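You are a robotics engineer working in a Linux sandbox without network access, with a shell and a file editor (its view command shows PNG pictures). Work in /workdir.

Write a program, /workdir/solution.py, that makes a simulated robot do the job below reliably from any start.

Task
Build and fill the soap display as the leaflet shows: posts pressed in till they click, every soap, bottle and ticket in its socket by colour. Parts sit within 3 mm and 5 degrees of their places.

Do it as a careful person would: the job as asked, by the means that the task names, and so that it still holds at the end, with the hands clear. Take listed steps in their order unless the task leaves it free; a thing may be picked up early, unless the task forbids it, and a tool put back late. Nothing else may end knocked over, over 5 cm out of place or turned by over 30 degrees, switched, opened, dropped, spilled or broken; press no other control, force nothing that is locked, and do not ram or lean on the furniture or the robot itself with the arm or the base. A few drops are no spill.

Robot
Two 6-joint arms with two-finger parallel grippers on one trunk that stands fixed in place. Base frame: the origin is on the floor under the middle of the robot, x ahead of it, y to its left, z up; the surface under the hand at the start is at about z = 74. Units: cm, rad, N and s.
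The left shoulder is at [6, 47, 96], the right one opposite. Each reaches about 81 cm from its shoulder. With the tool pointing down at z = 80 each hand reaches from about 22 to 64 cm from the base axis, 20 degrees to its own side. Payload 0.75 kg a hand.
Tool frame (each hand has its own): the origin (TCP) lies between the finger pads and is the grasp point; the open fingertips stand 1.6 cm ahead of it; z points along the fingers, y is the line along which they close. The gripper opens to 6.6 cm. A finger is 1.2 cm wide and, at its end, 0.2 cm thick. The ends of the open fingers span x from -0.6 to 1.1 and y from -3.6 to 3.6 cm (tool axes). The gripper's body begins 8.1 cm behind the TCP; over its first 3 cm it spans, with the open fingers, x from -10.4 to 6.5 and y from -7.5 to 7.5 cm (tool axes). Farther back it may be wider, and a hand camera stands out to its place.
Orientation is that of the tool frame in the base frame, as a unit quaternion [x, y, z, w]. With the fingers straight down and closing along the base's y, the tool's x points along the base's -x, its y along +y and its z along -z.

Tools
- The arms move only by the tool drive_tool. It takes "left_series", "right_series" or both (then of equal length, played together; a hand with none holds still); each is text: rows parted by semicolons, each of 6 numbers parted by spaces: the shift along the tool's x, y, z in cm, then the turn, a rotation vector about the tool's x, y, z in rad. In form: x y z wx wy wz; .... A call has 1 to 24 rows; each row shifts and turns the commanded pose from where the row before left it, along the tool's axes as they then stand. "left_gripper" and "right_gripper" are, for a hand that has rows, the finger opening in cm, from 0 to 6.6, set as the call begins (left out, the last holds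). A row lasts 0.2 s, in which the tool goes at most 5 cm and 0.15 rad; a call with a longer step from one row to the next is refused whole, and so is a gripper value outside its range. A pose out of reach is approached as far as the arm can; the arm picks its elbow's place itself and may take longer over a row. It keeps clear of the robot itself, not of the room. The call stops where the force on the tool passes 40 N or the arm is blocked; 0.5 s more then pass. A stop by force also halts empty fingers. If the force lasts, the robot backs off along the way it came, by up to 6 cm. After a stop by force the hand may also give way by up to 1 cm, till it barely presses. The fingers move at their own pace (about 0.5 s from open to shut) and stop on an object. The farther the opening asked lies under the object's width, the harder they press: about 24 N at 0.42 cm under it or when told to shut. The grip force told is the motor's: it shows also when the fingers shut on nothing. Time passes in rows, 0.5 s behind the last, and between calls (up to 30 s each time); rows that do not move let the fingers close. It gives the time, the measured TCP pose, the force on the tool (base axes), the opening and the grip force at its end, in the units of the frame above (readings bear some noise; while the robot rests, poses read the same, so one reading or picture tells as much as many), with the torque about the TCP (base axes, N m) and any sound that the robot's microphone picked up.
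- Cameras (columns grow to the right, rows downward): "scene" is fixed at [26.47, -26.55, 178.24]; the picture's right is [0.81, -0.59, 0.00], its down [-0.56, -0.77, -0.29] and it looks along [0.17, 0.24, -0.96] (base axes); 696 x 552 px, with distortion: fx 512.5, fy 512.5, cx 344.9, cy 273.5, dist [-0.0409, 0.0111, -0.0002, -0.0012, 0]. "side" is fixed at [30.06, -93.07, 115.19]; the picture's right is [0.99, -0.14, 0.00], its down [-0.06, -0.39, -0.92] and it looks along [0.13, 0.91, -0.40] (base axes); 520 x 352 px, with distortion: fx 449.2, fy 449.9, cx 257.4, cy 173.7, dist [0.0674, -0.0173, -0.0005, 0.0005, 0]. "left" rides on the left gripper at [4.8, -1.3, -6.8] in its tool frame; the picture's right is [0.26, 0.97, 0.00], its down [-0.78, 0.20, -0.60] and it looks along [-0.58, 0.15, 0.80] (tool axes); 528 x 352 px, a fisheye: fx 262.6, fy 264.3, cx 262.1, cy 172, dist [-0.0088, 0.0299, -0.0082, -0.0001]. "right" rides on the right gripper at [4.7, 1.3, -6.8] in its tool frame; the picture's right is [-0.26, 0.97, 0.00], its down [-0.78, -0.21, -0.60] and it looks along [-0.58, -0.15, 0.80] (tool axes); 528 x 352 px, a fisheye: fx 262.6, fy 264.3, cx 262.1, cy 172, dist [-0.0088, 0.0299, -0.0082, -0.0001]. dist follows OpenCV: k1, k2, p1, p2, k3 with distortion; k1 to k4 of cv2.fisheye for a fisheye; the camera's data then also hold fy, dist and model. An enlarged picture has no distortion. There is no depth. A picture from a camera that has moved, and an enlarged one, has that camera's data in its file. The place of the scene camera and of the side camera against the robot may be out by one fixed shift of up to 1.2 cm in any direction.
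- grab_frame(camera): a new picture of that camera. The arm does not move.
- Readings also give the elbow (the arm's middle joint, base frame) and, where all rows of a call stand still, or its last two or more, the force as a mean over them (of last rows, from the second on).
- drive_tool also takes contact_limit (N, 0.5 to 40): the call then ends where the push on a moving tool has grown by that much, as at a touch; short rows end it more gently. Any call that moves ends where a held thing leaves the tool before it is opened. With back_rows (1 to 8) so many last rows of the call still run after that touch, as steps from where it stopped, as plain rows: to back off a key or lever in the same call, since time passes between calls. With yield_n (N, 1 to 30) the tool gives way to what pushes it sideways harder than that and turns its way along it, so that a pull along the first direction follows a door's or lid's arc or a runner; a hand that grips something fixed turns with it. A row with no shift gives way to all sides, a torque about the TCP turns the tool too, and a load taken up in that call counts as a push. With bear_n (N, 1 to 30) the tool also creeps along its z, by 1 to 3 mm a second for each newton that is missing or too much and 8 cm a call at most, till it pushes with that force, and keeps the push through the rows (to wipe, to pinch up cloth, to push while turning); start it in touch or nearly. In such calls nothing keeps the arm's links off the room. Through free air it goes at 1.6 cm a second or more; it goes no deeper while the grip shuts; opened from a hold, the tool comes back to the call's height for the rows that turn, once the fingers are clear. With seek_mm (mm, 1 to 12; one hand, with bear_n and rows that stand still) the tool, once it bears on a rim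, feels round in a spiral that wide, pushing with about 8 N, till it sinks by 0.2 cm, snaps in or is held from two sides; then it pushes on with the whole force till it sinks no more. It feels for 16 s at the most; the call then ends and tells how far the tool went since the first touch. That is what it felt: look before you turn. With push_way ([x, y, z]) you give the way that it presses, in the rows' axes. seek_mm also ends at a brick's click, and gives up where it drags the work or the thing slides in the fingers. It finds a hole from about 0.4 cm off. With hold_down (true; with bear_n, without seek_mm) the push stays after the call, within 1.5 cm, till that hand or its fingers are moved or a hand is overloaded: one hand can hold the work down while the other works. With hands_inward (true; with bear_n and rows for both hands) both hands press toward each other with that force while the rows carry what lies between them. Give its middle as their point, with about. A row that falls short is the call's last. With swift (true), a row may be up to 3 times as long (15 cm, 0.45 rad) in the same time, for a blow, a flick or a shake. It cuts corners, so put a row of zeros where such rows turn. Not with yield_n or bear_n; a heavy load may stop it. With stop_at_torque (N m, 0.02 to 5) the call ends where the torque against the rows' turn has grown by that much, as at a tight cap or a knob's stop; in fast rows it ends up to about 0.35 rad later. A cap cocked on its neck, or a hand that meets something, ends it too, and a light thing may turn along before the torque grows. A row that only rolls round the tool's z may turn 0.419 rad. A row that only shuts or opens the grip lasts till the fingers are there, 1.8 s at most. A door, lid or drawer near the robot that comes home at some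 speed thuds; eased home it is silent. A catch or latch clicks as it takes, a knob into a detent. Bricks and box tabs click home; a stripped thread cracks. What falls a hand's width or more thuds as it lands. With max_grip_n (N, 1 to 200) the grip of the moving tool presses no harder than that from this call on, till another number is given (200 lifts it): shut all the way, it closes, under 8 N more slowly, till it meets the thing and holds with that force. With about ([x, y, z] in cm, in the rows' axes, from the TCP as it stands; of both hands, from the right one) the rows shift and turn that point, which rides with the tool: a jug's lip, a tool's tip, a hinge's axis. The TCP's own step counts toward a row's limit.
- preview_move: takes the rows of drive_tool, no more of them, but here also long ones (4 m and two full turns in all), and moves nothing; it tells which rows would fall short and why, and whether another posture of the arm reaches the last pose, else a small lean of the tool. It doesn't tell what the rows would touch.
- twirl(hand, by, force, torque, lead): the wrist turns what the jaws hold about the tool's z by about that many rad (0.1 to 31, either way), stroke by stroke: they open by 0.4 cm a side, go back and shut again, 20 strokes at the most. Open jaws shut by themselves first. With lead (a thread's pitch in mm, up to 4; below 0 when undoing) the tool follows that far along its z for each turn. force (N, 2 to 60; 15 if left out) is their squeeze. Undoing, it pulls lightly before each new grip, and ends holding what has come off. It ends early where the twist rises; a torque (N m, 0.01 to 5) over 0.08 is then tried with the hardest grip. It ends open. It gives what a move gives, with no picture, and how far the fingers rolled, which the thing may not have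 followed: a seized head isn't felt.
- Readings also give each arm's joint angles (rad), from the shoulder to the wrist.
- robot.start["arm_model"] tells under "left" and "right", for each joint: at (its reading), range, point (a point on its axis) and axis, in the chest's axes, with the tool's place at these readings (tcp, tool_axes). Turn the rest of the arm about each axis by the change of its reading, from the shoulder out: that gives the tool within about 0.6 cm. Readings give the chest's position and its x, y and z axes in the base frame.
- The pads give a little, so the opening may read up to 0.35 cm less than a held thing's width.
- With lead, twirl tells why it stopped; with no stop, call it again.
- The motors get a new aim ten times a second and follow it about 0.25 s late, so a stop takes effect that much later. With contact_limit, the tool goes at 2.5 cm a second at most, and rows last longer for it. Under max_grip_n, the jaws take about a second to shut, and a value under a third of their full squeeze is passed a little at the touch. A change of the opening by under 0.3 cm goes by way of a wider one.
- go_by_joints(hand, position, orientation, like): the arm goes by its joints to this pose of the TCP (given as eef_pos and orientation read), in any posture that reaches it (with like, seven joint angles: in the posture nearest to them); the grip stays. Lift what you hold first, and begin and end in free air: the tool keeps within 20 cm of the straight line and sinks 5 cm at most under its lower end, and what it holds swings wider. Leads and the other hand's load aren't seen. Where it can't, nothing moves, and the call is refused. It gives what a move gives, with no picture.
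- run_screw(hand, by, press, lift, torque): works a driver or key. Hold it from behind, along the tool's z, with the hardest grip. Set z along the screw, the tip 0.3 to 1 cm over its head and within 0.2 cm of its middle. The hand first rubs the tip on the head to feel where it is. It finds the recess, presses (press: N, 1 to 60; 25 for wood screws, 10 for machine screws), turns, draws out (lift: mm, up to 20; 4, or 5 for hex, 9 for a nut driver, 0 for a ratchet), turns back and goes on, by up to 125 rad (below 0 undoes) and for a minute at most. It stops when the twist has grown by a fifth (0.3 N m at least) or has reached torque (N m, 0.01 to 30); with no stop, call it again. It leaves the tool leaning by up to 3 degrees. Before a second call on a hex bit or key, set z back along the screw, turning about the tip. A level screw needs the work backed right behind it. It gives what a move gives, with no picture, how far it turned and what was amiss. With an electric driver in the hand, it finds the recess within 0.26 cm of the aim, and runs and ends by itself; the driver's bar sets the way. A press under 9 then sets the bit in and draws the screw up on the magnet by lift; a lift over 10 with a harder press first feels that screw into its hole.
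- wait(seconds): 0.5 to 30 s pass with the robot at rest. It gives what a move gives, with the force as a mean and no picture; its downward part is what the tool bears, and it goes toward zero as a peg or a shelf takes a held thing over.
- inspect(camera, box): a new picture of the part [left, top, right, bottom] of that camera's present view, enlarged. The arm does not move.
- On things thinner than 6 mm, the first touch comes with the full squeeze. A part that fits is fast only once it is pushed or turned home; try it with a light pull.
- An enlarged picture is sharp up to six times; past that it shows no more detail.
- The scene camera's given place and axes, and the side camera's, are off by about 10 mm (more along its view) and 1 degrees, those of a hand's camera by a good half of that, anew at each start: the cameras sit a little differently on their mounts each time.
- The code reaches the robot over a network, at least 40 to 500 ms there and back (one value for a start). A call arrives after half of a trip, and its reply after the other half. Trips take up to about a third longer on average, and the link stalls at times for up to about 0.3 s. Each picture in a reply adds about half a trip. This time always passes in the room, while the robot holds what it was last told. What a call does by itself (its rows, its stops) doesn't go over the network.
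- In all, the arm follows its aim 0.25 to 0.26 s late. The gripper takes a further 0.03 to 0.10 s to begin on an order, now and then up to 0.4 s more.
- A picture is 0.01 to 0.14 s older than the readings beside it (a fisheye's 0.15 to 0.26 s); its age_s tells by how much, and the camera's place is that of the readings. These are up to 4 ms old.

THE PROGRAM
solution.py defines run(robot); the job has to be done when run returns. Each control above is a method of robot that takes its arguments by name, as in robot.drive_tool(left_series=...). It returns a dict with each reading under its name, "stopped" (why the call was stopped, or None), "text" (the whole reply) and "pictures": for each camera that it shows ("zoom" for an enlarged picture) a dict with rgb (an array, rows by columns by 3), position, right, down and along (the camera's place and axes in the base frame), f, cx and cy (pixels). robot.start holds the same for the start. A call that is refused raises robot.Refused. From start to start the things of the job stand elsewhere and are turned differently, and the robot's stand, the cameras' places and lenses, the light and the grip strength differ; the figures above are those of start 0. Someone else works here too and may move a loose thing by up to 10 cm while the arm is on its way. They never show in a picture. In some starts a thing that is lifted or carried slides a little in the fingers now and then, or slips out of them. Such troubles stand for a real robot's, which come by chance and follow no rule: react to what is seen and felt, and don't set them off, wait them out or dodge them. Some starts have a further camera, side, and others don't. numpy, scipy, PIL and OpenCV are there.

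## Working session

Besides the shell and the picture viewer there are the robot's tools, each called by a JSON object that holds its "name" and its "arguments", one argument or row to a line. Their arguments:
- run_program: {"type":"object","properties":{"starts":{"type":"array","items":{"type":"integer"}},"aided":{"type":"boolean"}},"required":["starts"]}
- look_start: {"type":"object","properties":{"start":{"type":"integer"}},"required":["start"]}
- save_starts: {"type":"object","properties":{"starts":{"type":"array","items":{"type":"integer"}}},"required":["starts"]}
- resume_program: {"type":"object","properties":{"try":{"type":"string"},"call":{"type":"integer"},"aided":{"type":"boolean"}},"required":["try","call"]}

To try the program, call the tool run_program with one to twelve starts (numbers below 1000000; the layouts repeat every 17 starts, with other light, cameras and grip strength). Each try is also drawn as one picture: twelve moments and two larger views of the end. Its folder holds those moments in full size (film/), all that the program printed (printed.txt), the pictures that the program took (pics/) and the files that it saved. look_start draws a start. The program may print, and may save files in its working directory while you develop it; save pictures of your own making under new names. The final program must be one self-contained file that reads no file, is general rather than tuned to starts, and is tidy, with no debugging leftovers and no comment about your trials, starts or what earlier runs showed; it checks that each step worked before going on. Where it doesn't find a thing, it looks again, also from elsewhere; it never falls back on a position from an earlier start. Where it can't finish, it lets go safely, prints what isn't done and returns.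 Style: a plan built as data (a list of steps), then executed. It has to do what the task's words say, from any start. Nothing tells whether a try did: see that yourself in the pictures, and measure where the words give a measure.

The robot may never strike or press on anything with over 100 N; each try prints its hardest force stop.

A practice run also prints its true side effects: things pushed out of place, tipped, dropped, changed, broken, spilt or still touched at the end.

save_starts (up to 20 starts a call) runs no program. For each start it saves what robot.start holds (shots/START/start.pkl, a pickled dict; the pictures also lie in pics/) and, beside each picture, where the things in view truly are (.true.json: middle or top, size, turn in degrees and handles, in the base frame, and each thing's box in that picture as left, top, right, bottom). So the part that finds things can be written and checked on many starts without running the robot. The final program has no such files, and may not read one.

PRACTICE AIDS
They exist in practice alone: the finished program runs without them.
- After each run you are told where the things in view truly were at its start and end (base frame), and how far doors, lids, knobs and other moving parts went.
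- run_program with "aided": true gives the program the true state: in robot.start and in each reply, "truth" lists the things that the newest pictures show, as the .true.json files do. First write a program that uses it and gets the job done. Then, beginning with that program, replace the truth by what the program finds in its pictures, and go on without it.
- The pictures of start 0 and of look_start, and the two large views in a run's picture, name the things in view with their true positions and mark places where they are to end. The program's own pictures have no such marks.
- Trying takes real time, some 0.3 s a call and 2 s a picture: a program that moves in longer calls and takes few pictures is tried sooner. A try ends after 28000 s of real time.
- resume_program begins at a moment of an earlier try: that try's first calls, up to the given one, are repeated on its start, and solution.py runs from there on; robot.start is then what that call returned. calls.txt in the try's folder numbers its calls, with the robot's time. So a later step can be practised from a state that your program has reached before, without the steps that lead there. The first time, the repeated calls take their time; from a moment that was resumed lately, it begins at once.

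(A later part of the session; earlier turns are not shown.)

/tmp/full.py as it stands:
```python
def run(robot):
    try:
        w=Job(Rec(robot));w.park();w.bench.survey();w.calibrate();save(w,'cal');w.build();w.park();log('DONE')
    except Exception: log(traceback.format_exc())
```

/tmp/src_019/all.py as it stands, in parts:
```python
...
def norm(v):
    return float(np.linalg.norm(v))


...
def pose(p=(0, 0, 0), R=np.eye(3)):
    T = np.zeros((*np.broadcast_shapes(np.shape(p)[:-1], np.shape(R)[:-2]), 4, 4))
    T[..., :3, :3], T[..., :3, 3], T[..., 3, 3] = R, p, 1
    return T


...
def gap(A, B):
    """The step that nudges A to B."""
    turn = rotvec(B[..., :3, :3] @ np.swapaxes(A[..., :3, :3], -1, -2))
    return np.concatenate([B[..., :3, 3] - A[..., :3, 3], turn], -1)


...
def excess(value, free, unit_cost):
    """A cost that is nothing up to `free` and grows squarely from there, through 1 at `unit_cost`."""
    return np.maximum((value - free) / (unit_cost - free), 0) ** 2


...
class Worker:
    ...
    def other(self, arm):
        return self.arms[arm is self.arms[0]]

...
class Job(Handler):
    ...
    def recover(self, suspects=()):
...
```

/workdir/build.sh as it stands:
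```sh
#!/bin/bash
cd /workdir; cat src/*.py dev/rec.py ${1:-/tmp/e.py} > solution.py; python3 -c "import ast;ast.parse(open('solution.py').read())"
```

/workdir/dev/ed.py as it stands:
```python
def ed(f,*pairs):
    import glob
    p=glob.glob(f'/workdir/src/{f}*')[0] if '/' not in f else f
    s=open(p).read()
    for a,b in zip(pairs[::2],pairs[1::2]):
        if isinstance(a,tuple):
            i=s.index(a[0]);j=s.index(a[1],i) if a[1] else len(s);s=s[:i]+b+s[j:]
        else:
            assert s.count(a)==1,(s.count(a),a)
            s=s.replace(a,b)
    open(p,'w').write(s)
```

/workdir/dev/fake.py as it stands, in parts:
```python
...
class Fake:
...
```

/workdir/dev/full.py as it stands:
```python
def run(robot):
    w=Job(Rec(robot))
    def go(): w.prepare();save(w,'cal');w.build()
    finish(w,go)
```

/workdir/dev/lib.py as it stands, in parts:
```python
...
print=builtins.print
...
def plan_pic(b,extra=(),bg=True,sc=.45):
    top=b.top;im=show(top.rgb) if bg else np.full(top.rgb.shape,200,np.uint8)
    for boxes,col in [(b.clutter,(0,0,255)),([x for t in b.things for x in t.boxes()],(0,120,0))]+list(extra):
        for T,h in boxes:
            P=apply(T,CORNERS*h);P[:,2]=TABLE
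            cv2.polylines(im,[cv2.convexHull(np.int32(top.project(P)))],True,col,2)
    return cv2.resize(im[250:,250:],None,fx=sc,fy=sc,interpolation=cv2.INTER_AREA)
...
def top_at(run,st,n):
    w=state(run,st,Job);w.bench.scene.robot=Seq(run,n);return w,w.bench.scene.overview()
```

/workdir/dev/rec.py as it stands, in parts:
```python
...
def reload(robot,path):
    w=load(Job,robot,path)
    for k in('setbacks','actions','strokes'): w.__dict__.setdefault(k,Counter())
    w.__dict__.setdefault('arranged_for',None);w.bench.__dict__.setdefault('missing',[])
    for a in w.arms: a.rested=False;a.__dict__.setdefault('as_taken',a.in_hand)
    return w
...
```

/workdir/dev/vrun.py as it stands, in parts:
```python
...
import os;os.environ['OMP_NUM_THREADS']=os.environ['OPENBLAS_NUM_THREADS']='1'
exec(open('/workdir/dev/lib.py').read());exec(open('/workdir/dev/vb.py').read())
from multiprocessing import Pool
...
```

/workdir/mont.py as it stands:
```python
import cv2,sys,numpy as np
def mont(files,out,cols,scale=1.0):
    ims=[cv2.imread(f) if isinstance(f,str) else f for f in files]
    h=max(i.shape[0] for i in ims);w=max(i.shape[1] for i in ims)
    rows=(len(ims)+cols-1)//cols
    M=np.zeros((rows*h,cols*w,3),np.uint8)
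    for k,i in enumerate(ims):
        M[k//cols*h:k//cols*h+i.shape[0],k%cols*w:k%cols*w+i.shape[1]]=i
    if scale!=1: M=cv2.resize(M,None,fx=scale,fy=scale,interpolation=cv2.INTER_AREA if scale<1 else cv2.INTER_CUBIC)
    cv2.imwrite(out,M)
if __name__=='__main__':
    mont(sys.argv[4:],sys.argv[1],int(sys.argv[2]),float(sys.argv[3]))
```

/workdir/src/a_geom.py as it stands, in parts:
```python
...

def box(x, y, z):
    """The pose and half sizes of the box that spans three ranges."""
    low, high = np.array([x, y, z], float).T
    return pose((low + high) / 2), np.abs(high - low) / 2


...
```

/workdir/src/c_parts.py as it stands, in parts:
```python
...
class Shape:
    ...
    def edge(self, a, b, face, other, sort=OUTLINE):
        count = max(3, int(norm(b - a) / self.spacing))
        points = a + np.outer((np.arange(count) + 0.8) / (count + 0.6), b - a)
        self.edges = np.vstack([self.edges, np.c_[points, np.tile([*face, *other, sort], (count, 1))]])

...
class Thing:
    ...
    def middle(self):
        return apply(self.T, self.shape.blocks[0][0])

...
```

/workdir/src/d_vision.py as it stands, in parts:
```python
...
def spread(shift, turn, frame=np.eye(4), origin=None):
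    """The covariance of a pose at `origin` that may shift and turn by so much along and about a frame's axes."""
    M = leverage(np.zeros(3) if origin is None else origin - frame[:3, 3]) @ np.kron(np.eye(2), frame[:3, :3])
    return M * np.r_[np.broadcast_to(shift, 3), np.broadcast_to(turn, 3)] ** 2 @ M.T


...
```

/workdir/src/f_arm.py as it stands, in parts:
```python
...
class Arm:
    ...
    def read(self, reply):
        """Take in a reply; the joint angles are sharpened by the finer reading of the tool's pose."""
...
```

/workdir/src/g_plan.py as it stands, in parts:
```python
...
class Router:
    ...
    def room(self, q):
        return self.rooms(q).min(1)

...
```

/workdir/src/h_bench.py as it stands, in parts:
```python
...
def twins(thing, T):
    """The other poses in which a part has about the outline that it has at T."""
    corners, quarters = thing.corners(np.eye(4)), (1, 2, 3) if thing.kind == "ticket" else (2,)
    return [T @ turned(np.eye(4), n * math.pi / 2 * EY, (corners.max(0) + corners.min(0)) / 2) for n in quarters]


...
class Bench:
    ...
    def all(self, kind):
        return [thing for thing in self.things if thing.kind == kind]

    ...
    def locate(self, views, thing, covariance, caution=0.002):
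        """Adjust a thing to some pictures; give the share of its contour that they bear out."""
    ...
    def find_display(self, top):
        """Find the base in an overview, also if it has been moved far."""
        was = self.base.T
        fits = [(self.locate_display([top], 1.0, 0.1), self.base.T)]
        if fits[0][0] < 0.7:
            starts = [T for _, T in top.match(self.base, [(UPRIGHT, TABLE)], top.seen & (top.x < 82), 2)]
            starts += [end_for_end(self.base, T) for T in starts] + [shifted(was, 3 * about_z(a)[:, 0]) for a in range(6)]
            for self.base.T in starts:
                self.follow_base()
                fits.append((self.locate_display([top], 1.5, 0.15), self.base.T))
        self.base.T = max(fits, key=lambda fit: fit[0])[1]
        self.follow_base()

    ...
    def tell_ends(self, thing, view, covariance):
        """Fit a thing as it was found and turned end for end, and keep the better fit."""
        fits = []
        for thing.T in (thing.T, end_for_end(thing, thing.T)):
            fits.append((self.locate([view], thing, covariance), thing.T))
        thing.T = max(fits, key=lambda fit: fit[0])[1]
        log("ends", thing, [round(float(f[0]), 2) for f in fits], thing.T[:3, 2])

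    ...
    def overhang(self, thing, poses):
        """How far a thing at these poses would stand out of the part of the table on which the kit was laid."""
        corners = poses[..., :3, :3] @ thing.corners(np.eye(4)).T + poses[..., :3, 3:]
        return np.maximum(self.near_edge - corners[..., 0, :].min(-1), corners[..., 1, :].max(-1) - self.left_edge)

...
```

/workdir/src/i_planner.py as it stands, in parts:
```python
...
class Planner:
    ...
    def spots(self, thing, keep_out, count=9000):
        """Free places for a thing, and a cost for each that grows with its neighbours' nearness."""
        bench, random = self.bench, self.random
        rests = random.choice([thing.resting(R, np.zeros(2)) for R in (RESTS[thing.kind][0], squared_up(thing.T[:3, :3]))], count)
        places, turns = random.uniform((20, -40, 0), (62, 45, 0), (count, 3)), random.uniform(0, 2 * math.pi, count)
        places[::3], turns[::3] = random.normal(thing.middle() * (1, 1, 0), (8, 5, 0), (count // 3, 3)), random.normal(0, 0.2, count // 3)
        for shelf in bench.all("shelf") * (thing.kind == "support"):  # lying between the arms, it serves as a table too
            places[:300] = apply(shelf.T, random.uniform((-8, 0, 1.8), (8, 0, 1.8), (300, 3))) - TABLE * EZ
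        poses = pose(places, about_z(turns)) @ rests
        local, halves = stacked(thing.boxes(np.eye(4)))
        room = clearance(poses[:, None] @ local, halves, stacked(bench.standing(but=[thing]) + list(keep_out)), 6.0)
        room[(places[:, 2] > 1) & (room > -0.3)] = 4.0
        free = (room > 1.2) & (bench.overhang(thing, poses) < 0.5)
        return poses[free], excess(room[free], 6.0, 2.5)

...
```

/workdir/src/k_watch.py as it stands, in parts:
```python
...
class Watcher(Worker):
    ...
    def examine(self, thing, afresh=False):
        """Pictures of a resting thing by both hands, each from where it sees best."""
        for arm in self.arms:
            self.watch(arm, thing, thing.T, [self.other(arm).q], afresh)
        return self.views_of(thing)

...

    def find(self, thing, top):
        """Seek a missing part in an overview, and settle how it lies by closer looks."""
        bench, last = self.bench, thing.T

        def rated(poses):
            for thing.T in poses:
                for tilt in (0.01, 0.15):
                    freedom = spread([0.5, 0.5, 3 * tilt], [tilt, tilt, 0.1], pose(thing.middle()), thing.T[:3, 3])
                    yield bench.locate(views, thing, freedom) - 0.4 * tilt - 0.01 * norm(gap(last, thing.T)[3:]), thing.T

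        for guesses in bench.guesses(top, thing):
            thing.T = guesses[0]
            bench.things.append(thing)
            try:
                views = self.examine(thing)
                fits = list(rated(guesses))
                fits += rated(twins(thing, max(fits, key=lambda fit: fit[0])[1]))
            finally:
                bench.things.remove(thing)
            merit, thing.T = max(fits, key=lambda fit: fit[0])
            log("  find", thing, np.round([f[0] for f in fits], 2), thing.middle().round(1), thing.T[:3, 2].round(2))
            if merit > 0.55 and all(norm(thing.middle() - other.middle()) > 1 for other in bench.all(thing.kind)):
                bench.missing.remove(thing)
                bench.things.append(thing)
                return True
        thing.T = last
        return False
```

```bash
cd /workdir && cat > /tmp/t.py <<'E'
exec(open('/workdir/dev/lib.py').read());exec(open('/workdir/dev/fake.py').read())
def log(*a): print(*[str(x)[:110] for x in a],'%.0fs'%(time.time()-t0))
run,n=sys.argv[1],int(sys.argv[2]);t0=time.time()
w=reload(None,f'/workdir/runs/{run}/state_trouble{n}.pkl');F=Fake(w,run,n+60)
sus=[t for t in w.bench.things if repr(t)==sys.argv[3]][-1:]
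w.recover(sus);print(w.bench.missing,F.n)
E
(timeout 300 python3 /tmp/t.py 019_start194 307 'white post' 2>&1 | cut -c1-200 | head -30 > /tmp/o1) & (timeout 300 python3 /tmp/t.py 019_start190 1207 'purple ticket' 2>&1 | cut -c1-200| tail -22 >/tmp/o2); wait; cat /tmp/o1 /tmp/o2
```

```text
  stock: lost white post 0.41353383458646614 1s
  stock: lost white post 0 1s
  stock: seated wood shelf 0.9302325581395349 2s
  look left arm 500 hidden 0.0 dist 29.235817698984775 [ 0.  -0.7 -0.8] 12s
  look right arm 500 hidden 0.0 dist 27.38435731631378 [ 0.   0.6 -0.8] 12s
  find white post [0.14 0.37 0.12 0.37 0.44 0.36] [ 42.9 -16.9  73.8] [ 0.94 -0.33  0.07] 12s
  look left arm 500 hidden 0.0 dist 27.13439313394407 [-0.5 -0.6 -0.6] 13s
  look right arm 500 hidden 0.0 dist 35.038999796270666 [-0.4  0.8 -0.5] 13s
  find white post [0.35 0.38 0.42 0.45 0.52 0.47] [26.7 -3.7 74.2] [-0.24 -0.97  0.06] 13s
  look left arm 500 hidden 0.0 dist 30.189019154837656 [-0.  -0.9 -0.5] 14s
  look right arm 500 hidden 0.0 dist 26.086694433239856 [-0.6  0.4 -0.7] 14s
  find white post [0.03 0.03 0.14 0.09] [ 38.3 -15.5  74.7] [-0.99  0.05  0.13] 14s
  look left arm 500 hidden 0.0 dist 26.826169979617198 [-0.2 -0.6 -0.8] 14s
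  look right arm 500 hidden 0.0 dist 27.916237010756646 [-0.1  0.8 -0.6] 15s
  find white post [0.13 0.11 0.18 0.09] [53.1  9.1 86.9] [ 0.  0. -1.] 15s
  look left arm 500 hidden 0.0 dist 23.136362369764857 [ 0.2 -0.1 -1. ] 15s
  look left arm 500 hidden 0.0 dist 27.634770174901153 [-0.7 -0.2 -0.7] 29s
  look right arm 500 hidden 0.0 dist 34.089903971126134 [ 0.7  0.2 -0.7] 29s
  find white post [0.14 0.12 0.21 0.17] [27.6 36.5 74.8] [-0.57 -0.82 -0.  ] 29s
  look left arm 500 hidden 0.0 dist 22.65566252149666 [-0.6 -0.6 -0.5] 29s
  look right arm 500 hidden 0.0 dist 22.50666452828174 [ 0.7 -0.1 -0.7] 29s
  find white post [0.18 0.24 0.22 0.18 0.11 0.17 0.18 0.11 0.4  0.44] [32.4  0.2 82.9] [-0.52  0.83  0.18] 30s
  look left arm 456 hidden 0.0 dist 29.631369713889185 [-0.2 -0.7 -0.7] 30s
  look right arm 500 hidden 0.0 dist 22.37154541604039 [ 0.6  0.6 -0.6] 31s
  find white post [0.25 0.43 0.09 0.32 0.55 0.47] [ 52.6 -30.6  77.6] [-0.55  0.77 -0.31] 32s
  look left arm 500 hidden 0.0 dist 31.389675609942206 [ 0.1 -0.6 -0.8] 41s
  find white post [0.33 0.45 0.26 0.53 0.24 0.4  0.27 0.38 0.62 0.57] [ 42.9 -12.8  74.8] [ 0.8  -0.59  0.14] 42s
[] 49
  look right arm 500 hidden 0.0 dist 37.44580433603286 [ 0.1  0.8 -0.6] 126s
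  find green ticket [0.32 0.26 0.27 0.22 0.34 0.26 0.32 0.26 0.14 0.14 0.13 0.09 0.15 0.09 0.17 0.2  0.2  0.07 0.22 0.19 0.16 0.12 [42.3 -1.5 76.1] [-0. -0.  1.] 128s
  look right arm 500 hidden 0.0 dist 25.266373357629405 [ 0.3  0.3 -0.9] 128s
  look left arm 446 hidden 0.0 dist 37.3997167593289 [-0.6 -0.8 -0.3] 129s
  look right arm 500 hidden 0.0 dist 24.73440156163342 [ 0.2  0.3 -0.9] 129s
  find green ticket [0.43 0.37 0.42 0.23 0.48 0.38 0.43 0.37 0.15 0.11 0.19 0.14 0.22 0.21 0.19 0.24 0.24 0.16 0.21 0.21 0.17 0.19 [42.3 -1.5 76.1] [-0.  0.  1.] 130s
  look left arm 500 hidden 0.0 dist 26.336328831504883 [ 0.6 -0.2 -0.8] 130s
  look left arm 182 hidden 0.0 dist 41.8047517937346 [ 0.7 -0.5 -0.5] 131s
  look right arm 500 hidden 0.0 dist 22.68643610680223 [-0.2  0.7 -0.7] 131s
  find green ticket [ 0.15  0.04  0.15  0.09 -0.   -0.07  0.01 -0.02  0.03  0.04  0.14  0.14  0.14  0.07  0.13  0.08] [ 56.1 -31.9  78.1] [ 0.   -0.01  1.  ] 132s
  look left arm 500 hidden 0.0 dist 22.02559546249043 [ 0.2 -0.5 -0.9] 132s
  look right arm 500 hidden 0.0 dist 34.051140353820436 [ 0.2  0.9 -0.5] 133s
  find green ticket [0.2  0.15 0.28 0.13 0.24 0.22 0.2  0.15 0.09 0.05 0.14 0.14 0.12 0.14 0.1  0.11 0.22 0.21 0.2  0.08 0.13 0.17 [41.8 -1.3 78.1] [-0.05  0.03  1.  ] 135s
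  look right arm 500 hidden 0.0 dist 22.48484443840909 [-0.   0.2 -1. ] 135s
  look left arm 406 hidden 0.0 dist 42.072092026321826 [ 0.4 -0.8 -0.5] 136s
  look right arm 500 hidden 0.0 dist 26.05347141133003 [ 0.3  0.5 -0.8] 136s
  find green ticket [0.14 0.2  0.07 0.04 0.26 0.31 0.26 0.29 0.25 0.28] [ 70.3 -11.6  74.8] [-0.79 -0.4   0.46] 136s
  look left arm 500 hidden 0.0 dist 23.79791453771651 [ 0.2 -0.8 -0.6] 137s
  look right arm 500 hidden 0.0 dist 29.89241360506832 [ 0.6  0.6 -0.6] 137s
  find green ticket [0.16 0.19 0.18 0.16 0.13 0.15 0.16 0.19 0.25 0.24 0.18 0.26 0.14 0.13 0.18 0.27 0.23 0.22 0.15 0.07 0.14 0.16 [43.  -0.7 77.7] [ 0.52  0.73 -0.44] 138s
The green ticket is nowhere to be seen.
[purple ticket, pink ticket, yellow ticket, green ticket] 411
```

```bash
cd /workdir && cat > /tmp/t2.py <<'E'
exec(open('/workdir/dev/lib.py').read())
w,top=top_at('019_start194','trouble307',307);w.bench.top=top
cv2.imwrite('v/a.png',plan_pic(w.bench,sc=.8))
E
python3 /tmp/t2.py; dev/lr 019_start194 290 317 150 | head -20
```

```text
293 sight white post .95 [.054 -.013 -.002]
293 saved real 866 TRUTH bottle shelf [.1 . ] tilt 0
293 === carry white post (-8.0 6.6 0 left arm .557 pad [. -.3 10.5] dir [. .9 -.3]
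295 look right arm 500 hidden .0 dist 34.553 [.1 .9 -.5]
300 sight white post .954 [-.108 .44 .007]
302 shut [. -.18 .05] 1.49 1.6
305 while placing: the white post has slipped out of the fingers
307 !! row 2 (row 2: the arm is stretched; short by 3.2 cm and .0 rad
307 PRINT Taking stock as the left arm fell short.
307 saved trouble307 real 892 TRUTH bottle shelf [.1 . ] tilt 0
317 stock: lost white post 0
317 stock: seated wood shelf .922
317 Traceback (most recent call last:
317 DONE; undone: [('white' 'post' ('white' 'post' ('teal' 'header' ('orange' 'bottle' ('white' 'bottle' ('white' 'bottle' ('orange' 'bottle' ('pink' 
```

View /workdir/v/a.png

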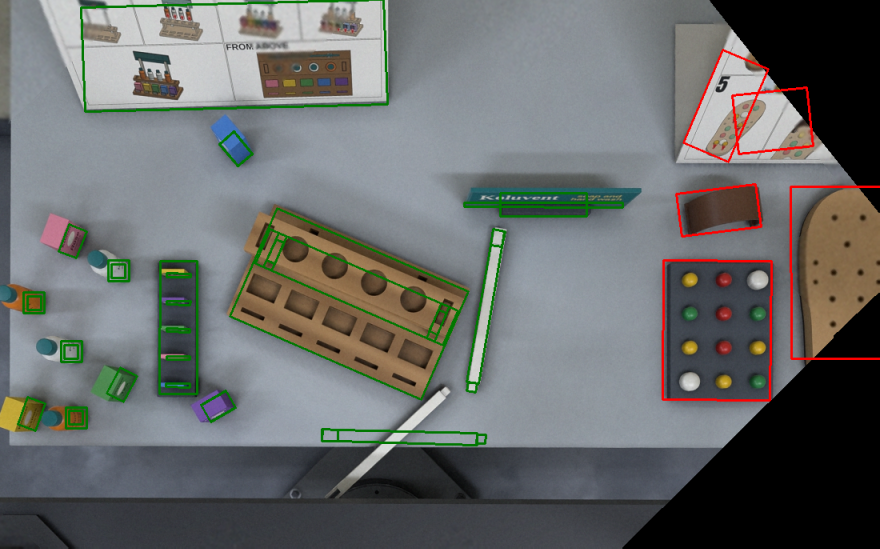

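```bash
cd /workdir && python3 - <<'E'
exec(open('dev/ed.py').read())
ed('k_',('    def find(self, thing, top):',None),'''    def find(self, thing, top):
        """Seek a missing part in an overview, and settle how it lies by closer looks."""
        bench, last, best, found = self.bench, thing.T, 0.57, None

        def rated(poses):
            for thing.T in poses:
                for tilt in (0.01, 0.15):
                    freedom = spread([0.5, 0.5, 3 * tilt], [tilt, tilt, 0.1], pose(thing.middle()), thing.T[:3, 3])
                    yield bench.locate(views, thing, freedom) - 0.4 * tilt - 0.01 * norm(gap(last, thing.T)[3:]), thing.T

        for guesses in itertools.takewhile(lambda _: best < 0.72, bench.guesses(top, thing)):
            thing.T = guesses[0]
            bench.things.append(thing)
            try:
                views = self.examine(thing)
                fits = list(rated(guesses))
                fits += rated(twins(thing, best_of(fits)))
            finally:
                bench.things.remove(thing)
            merit, thing.T = max(fits, key=lambda fit: fit[0])
            log("  find", thing, np.round([f[0] for f in fits], 2), thing.middle().round(1), thing.T[:3, 2].round(2))
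            if merit > best and all(norm(thing.middle() - other.middle()) > 1 for other in bench.all(thing.kind)):
                best, found = merit, thing.T
        if found is None:
            thing.T = last
            return False
        thing.T = found
        bench.missing.remove(thing)
        bench.things.append(thing)
        return True
''')
ed('a_','def box(x, y, z):','''def best_of(pairs):
    """Of some (merit, choice) pairs, the choice with the most merit."""
    return max(pairs, key=lambda pair: pair[0])[1]


def box(x, y, z):''')
ed('h_','self.base.T = max(fits, key=lambda fit: fit[0])[1]','self.base.T = best_of(fits)','thing.T = max(fits, key=lambda fit: fit[0])[1]','thing.T = best_of(fits)')
ed('i_','''        free = (room > 1.2) & (bench.overhang(thing, poses) < 0.5)
        return poses[free], excess(room[free], 6.0, 2.5)''','''        overhang = bench.overhang(thing, poses)
        free = (room > 1.2) & (overhang < 0.5)
        return poses[free], excess(room[free], 6.0, 2.5) + excess(overhang[free], -6.0, -1.5)''',
'''grows with its neighbours' nearness."""''','''grows with the nearness of its neighbours and of the table's edge."""')
E
grep -n "seated\[" src/*.py
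```

```text
src/i_planner.py:161:                bench.seated[part] = pose(step.seat)
src/i_planner.py:199:            bench.seated[move.thing if move.step else self.parts_for(step)[0]] = pose(step.seat)
src/i_planner.py:242:            seated[thing] = pose(step.seat)
src/k_watch.py:112:            rims = [np.r_[bench.seated[part][:2, 3] if len(owners) > 1 else step.seat[:2], step.seat[2] + step.depth] for part in owners]
src/k_watch.py:114:            seen = np.array([apply(part.T @ inv(bench.seated[part]), rim) for part, rim in zip(owners, rims)])
src/l_handle.py:161:            self.bench.seated[thing] = pose(step.seat)  File "<stdin>", line 44
    '''grows with its neighbours' nearness."""''','''grows with the nearness of its neighbours and of the table's edge."""')
                                                  ^
SyntaxError: unterminated triple-quoted string literal (detected at line 44)
```

```bash
cd /workdir && python3 - <<'E'
exec(open('dev/ed.py').read())
ed('k_',('    def find(self, thing, top):',None),'''    def find(self, thing, top):
        """Seek a missing part in an overview, and settle how it lies by closer looks."""
        bench, last, best, found = self.bench, thing.T, 0.57, None

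        def rated(poses):
            for thing.T in poses:
                for tilt in (0.01, 0.15):
                    freedom = spread([0.5, 0.5, 3 * tilt], [tilt, tilt, 0.1], pose(thing.middle()), thing.T[:3, 3])
                    yield bench.locate(views, thing, freedom) - 0.4 * tilt - 0.01 * norm(gap(last, thing.T)[3:]), thing.T

        for guesses in itertools.takewhile(lambda _: best < 0.72, bench.guesses(top, thing)):
            thing.T = guesses[0]
            bench.things.append(thing)
            try:
                views = self.examine(thing)
                fits = list(rated(guesses))
                fits += rated(twins(thing, best_of(fits)))
            finally:
                bench.things.remove(thing)
            merit, thing.T = max(fits, key=lambda fit: fit[0])
            log("  find", thing, np.round([f[0] for f in fits], 2), thing.middle().round(1), thing.T[:3, 2].round(2))
            if merit > best and all(norm(thing.middle() - other.middle()) > 1 for other in bench.all(thing.kind)):
                best, found = merit, thing.T
        if found is None:
            thing.T = last
            return False
        thing.T = found
        bench.missing.remove(thing)
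        bench.things.append(thing)
        return True
''')
ed('a_','def box(x, y, z):','''def best_of(pairs):
    """Of some (merit, choice) pairs, the choice with the most merit."""
    return max(pairs, key=lambda pair: pair[0])[1]


def box(x, y, z):''')
ed('h_','self.base.T = max(fits, key=lambda fit: fit[0])[1]','self.base.T = best_of(fits)','thing.T = max(fits, key=lambda fit: fit[0])[1]','thing.T = best_of(fits)')
ed('i_','''        free = (room > 1.2) & (bench.overhang(thing, poses) < 0.5)
        return poses[free], excess(room[free], 6.0, 2.5)''','''        overhang = bench.overhang(thing, poses)
        free = (room > 1.2) & (overhang < 0.5)
        return poses[free], excess(room[free], 6.0, 2.5) + excess(overhang[free], -6.0, -1.5)''',
"grows with its neighbours' nearness.","grows with the nearness of its neighbours and of the table's edge.")
E
sed -i 's/\[-1:\]$/[:1]/' /tmp/t.py; timeout 300 python3 /tmp/t.py 019_start194 307 'white post' 2>&1 | cut -c1-160 | grep -v look | head; ./build.sh dev/full.py
```

```text
  stock: lost white post 0 1s
  stock: seated wood shelf 0.9302325581395349 1s
  find white post [0.34 0.2  0.25 0.23 0.18 0.27 0.24 0.17 0.28 0.25] [27.6 -1.9 74.8] [ 0.61 -0.79  0.01] 9s
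  find white post [0.16 0.16 0.23 0.24] [53.7  9.7 86.7] [ 0.15 -0.14 -0.98] 10s
  find white post [0.18 0.31 0.36 0.31] [48.5 -5.  85.8] [-0.41  0.01 -0.91] 11s
  find white post [0.15 0.11 0.21 0.13 0.2  0.13] [ 27.2 -15.6  74.8] [ 0.03 -1.   -0.  ] 23s
  find white post [0.32 0.26 0.29 0.28] [27.  -5.2 74.7] [ 0.19  0.98 -0.  ] 23s
  find white post [0.17 0.22 0.24 0.25] [54.   9.4 86.9] [ 0.12 -0.22 -0.97] 24s
  find white post [0.13 0.29 0.49 0.42] [48.1 -1.7 83.8] [ 0.41 -0.26 -0.87] 25s
  find white post [0.53 0.57 0.59 0.47 0.53 0.47 0.55 0.48 0.51 0.49] [28.4 -2.1 74.8] [ 0.1   0.99 -0.  ] 39s
```

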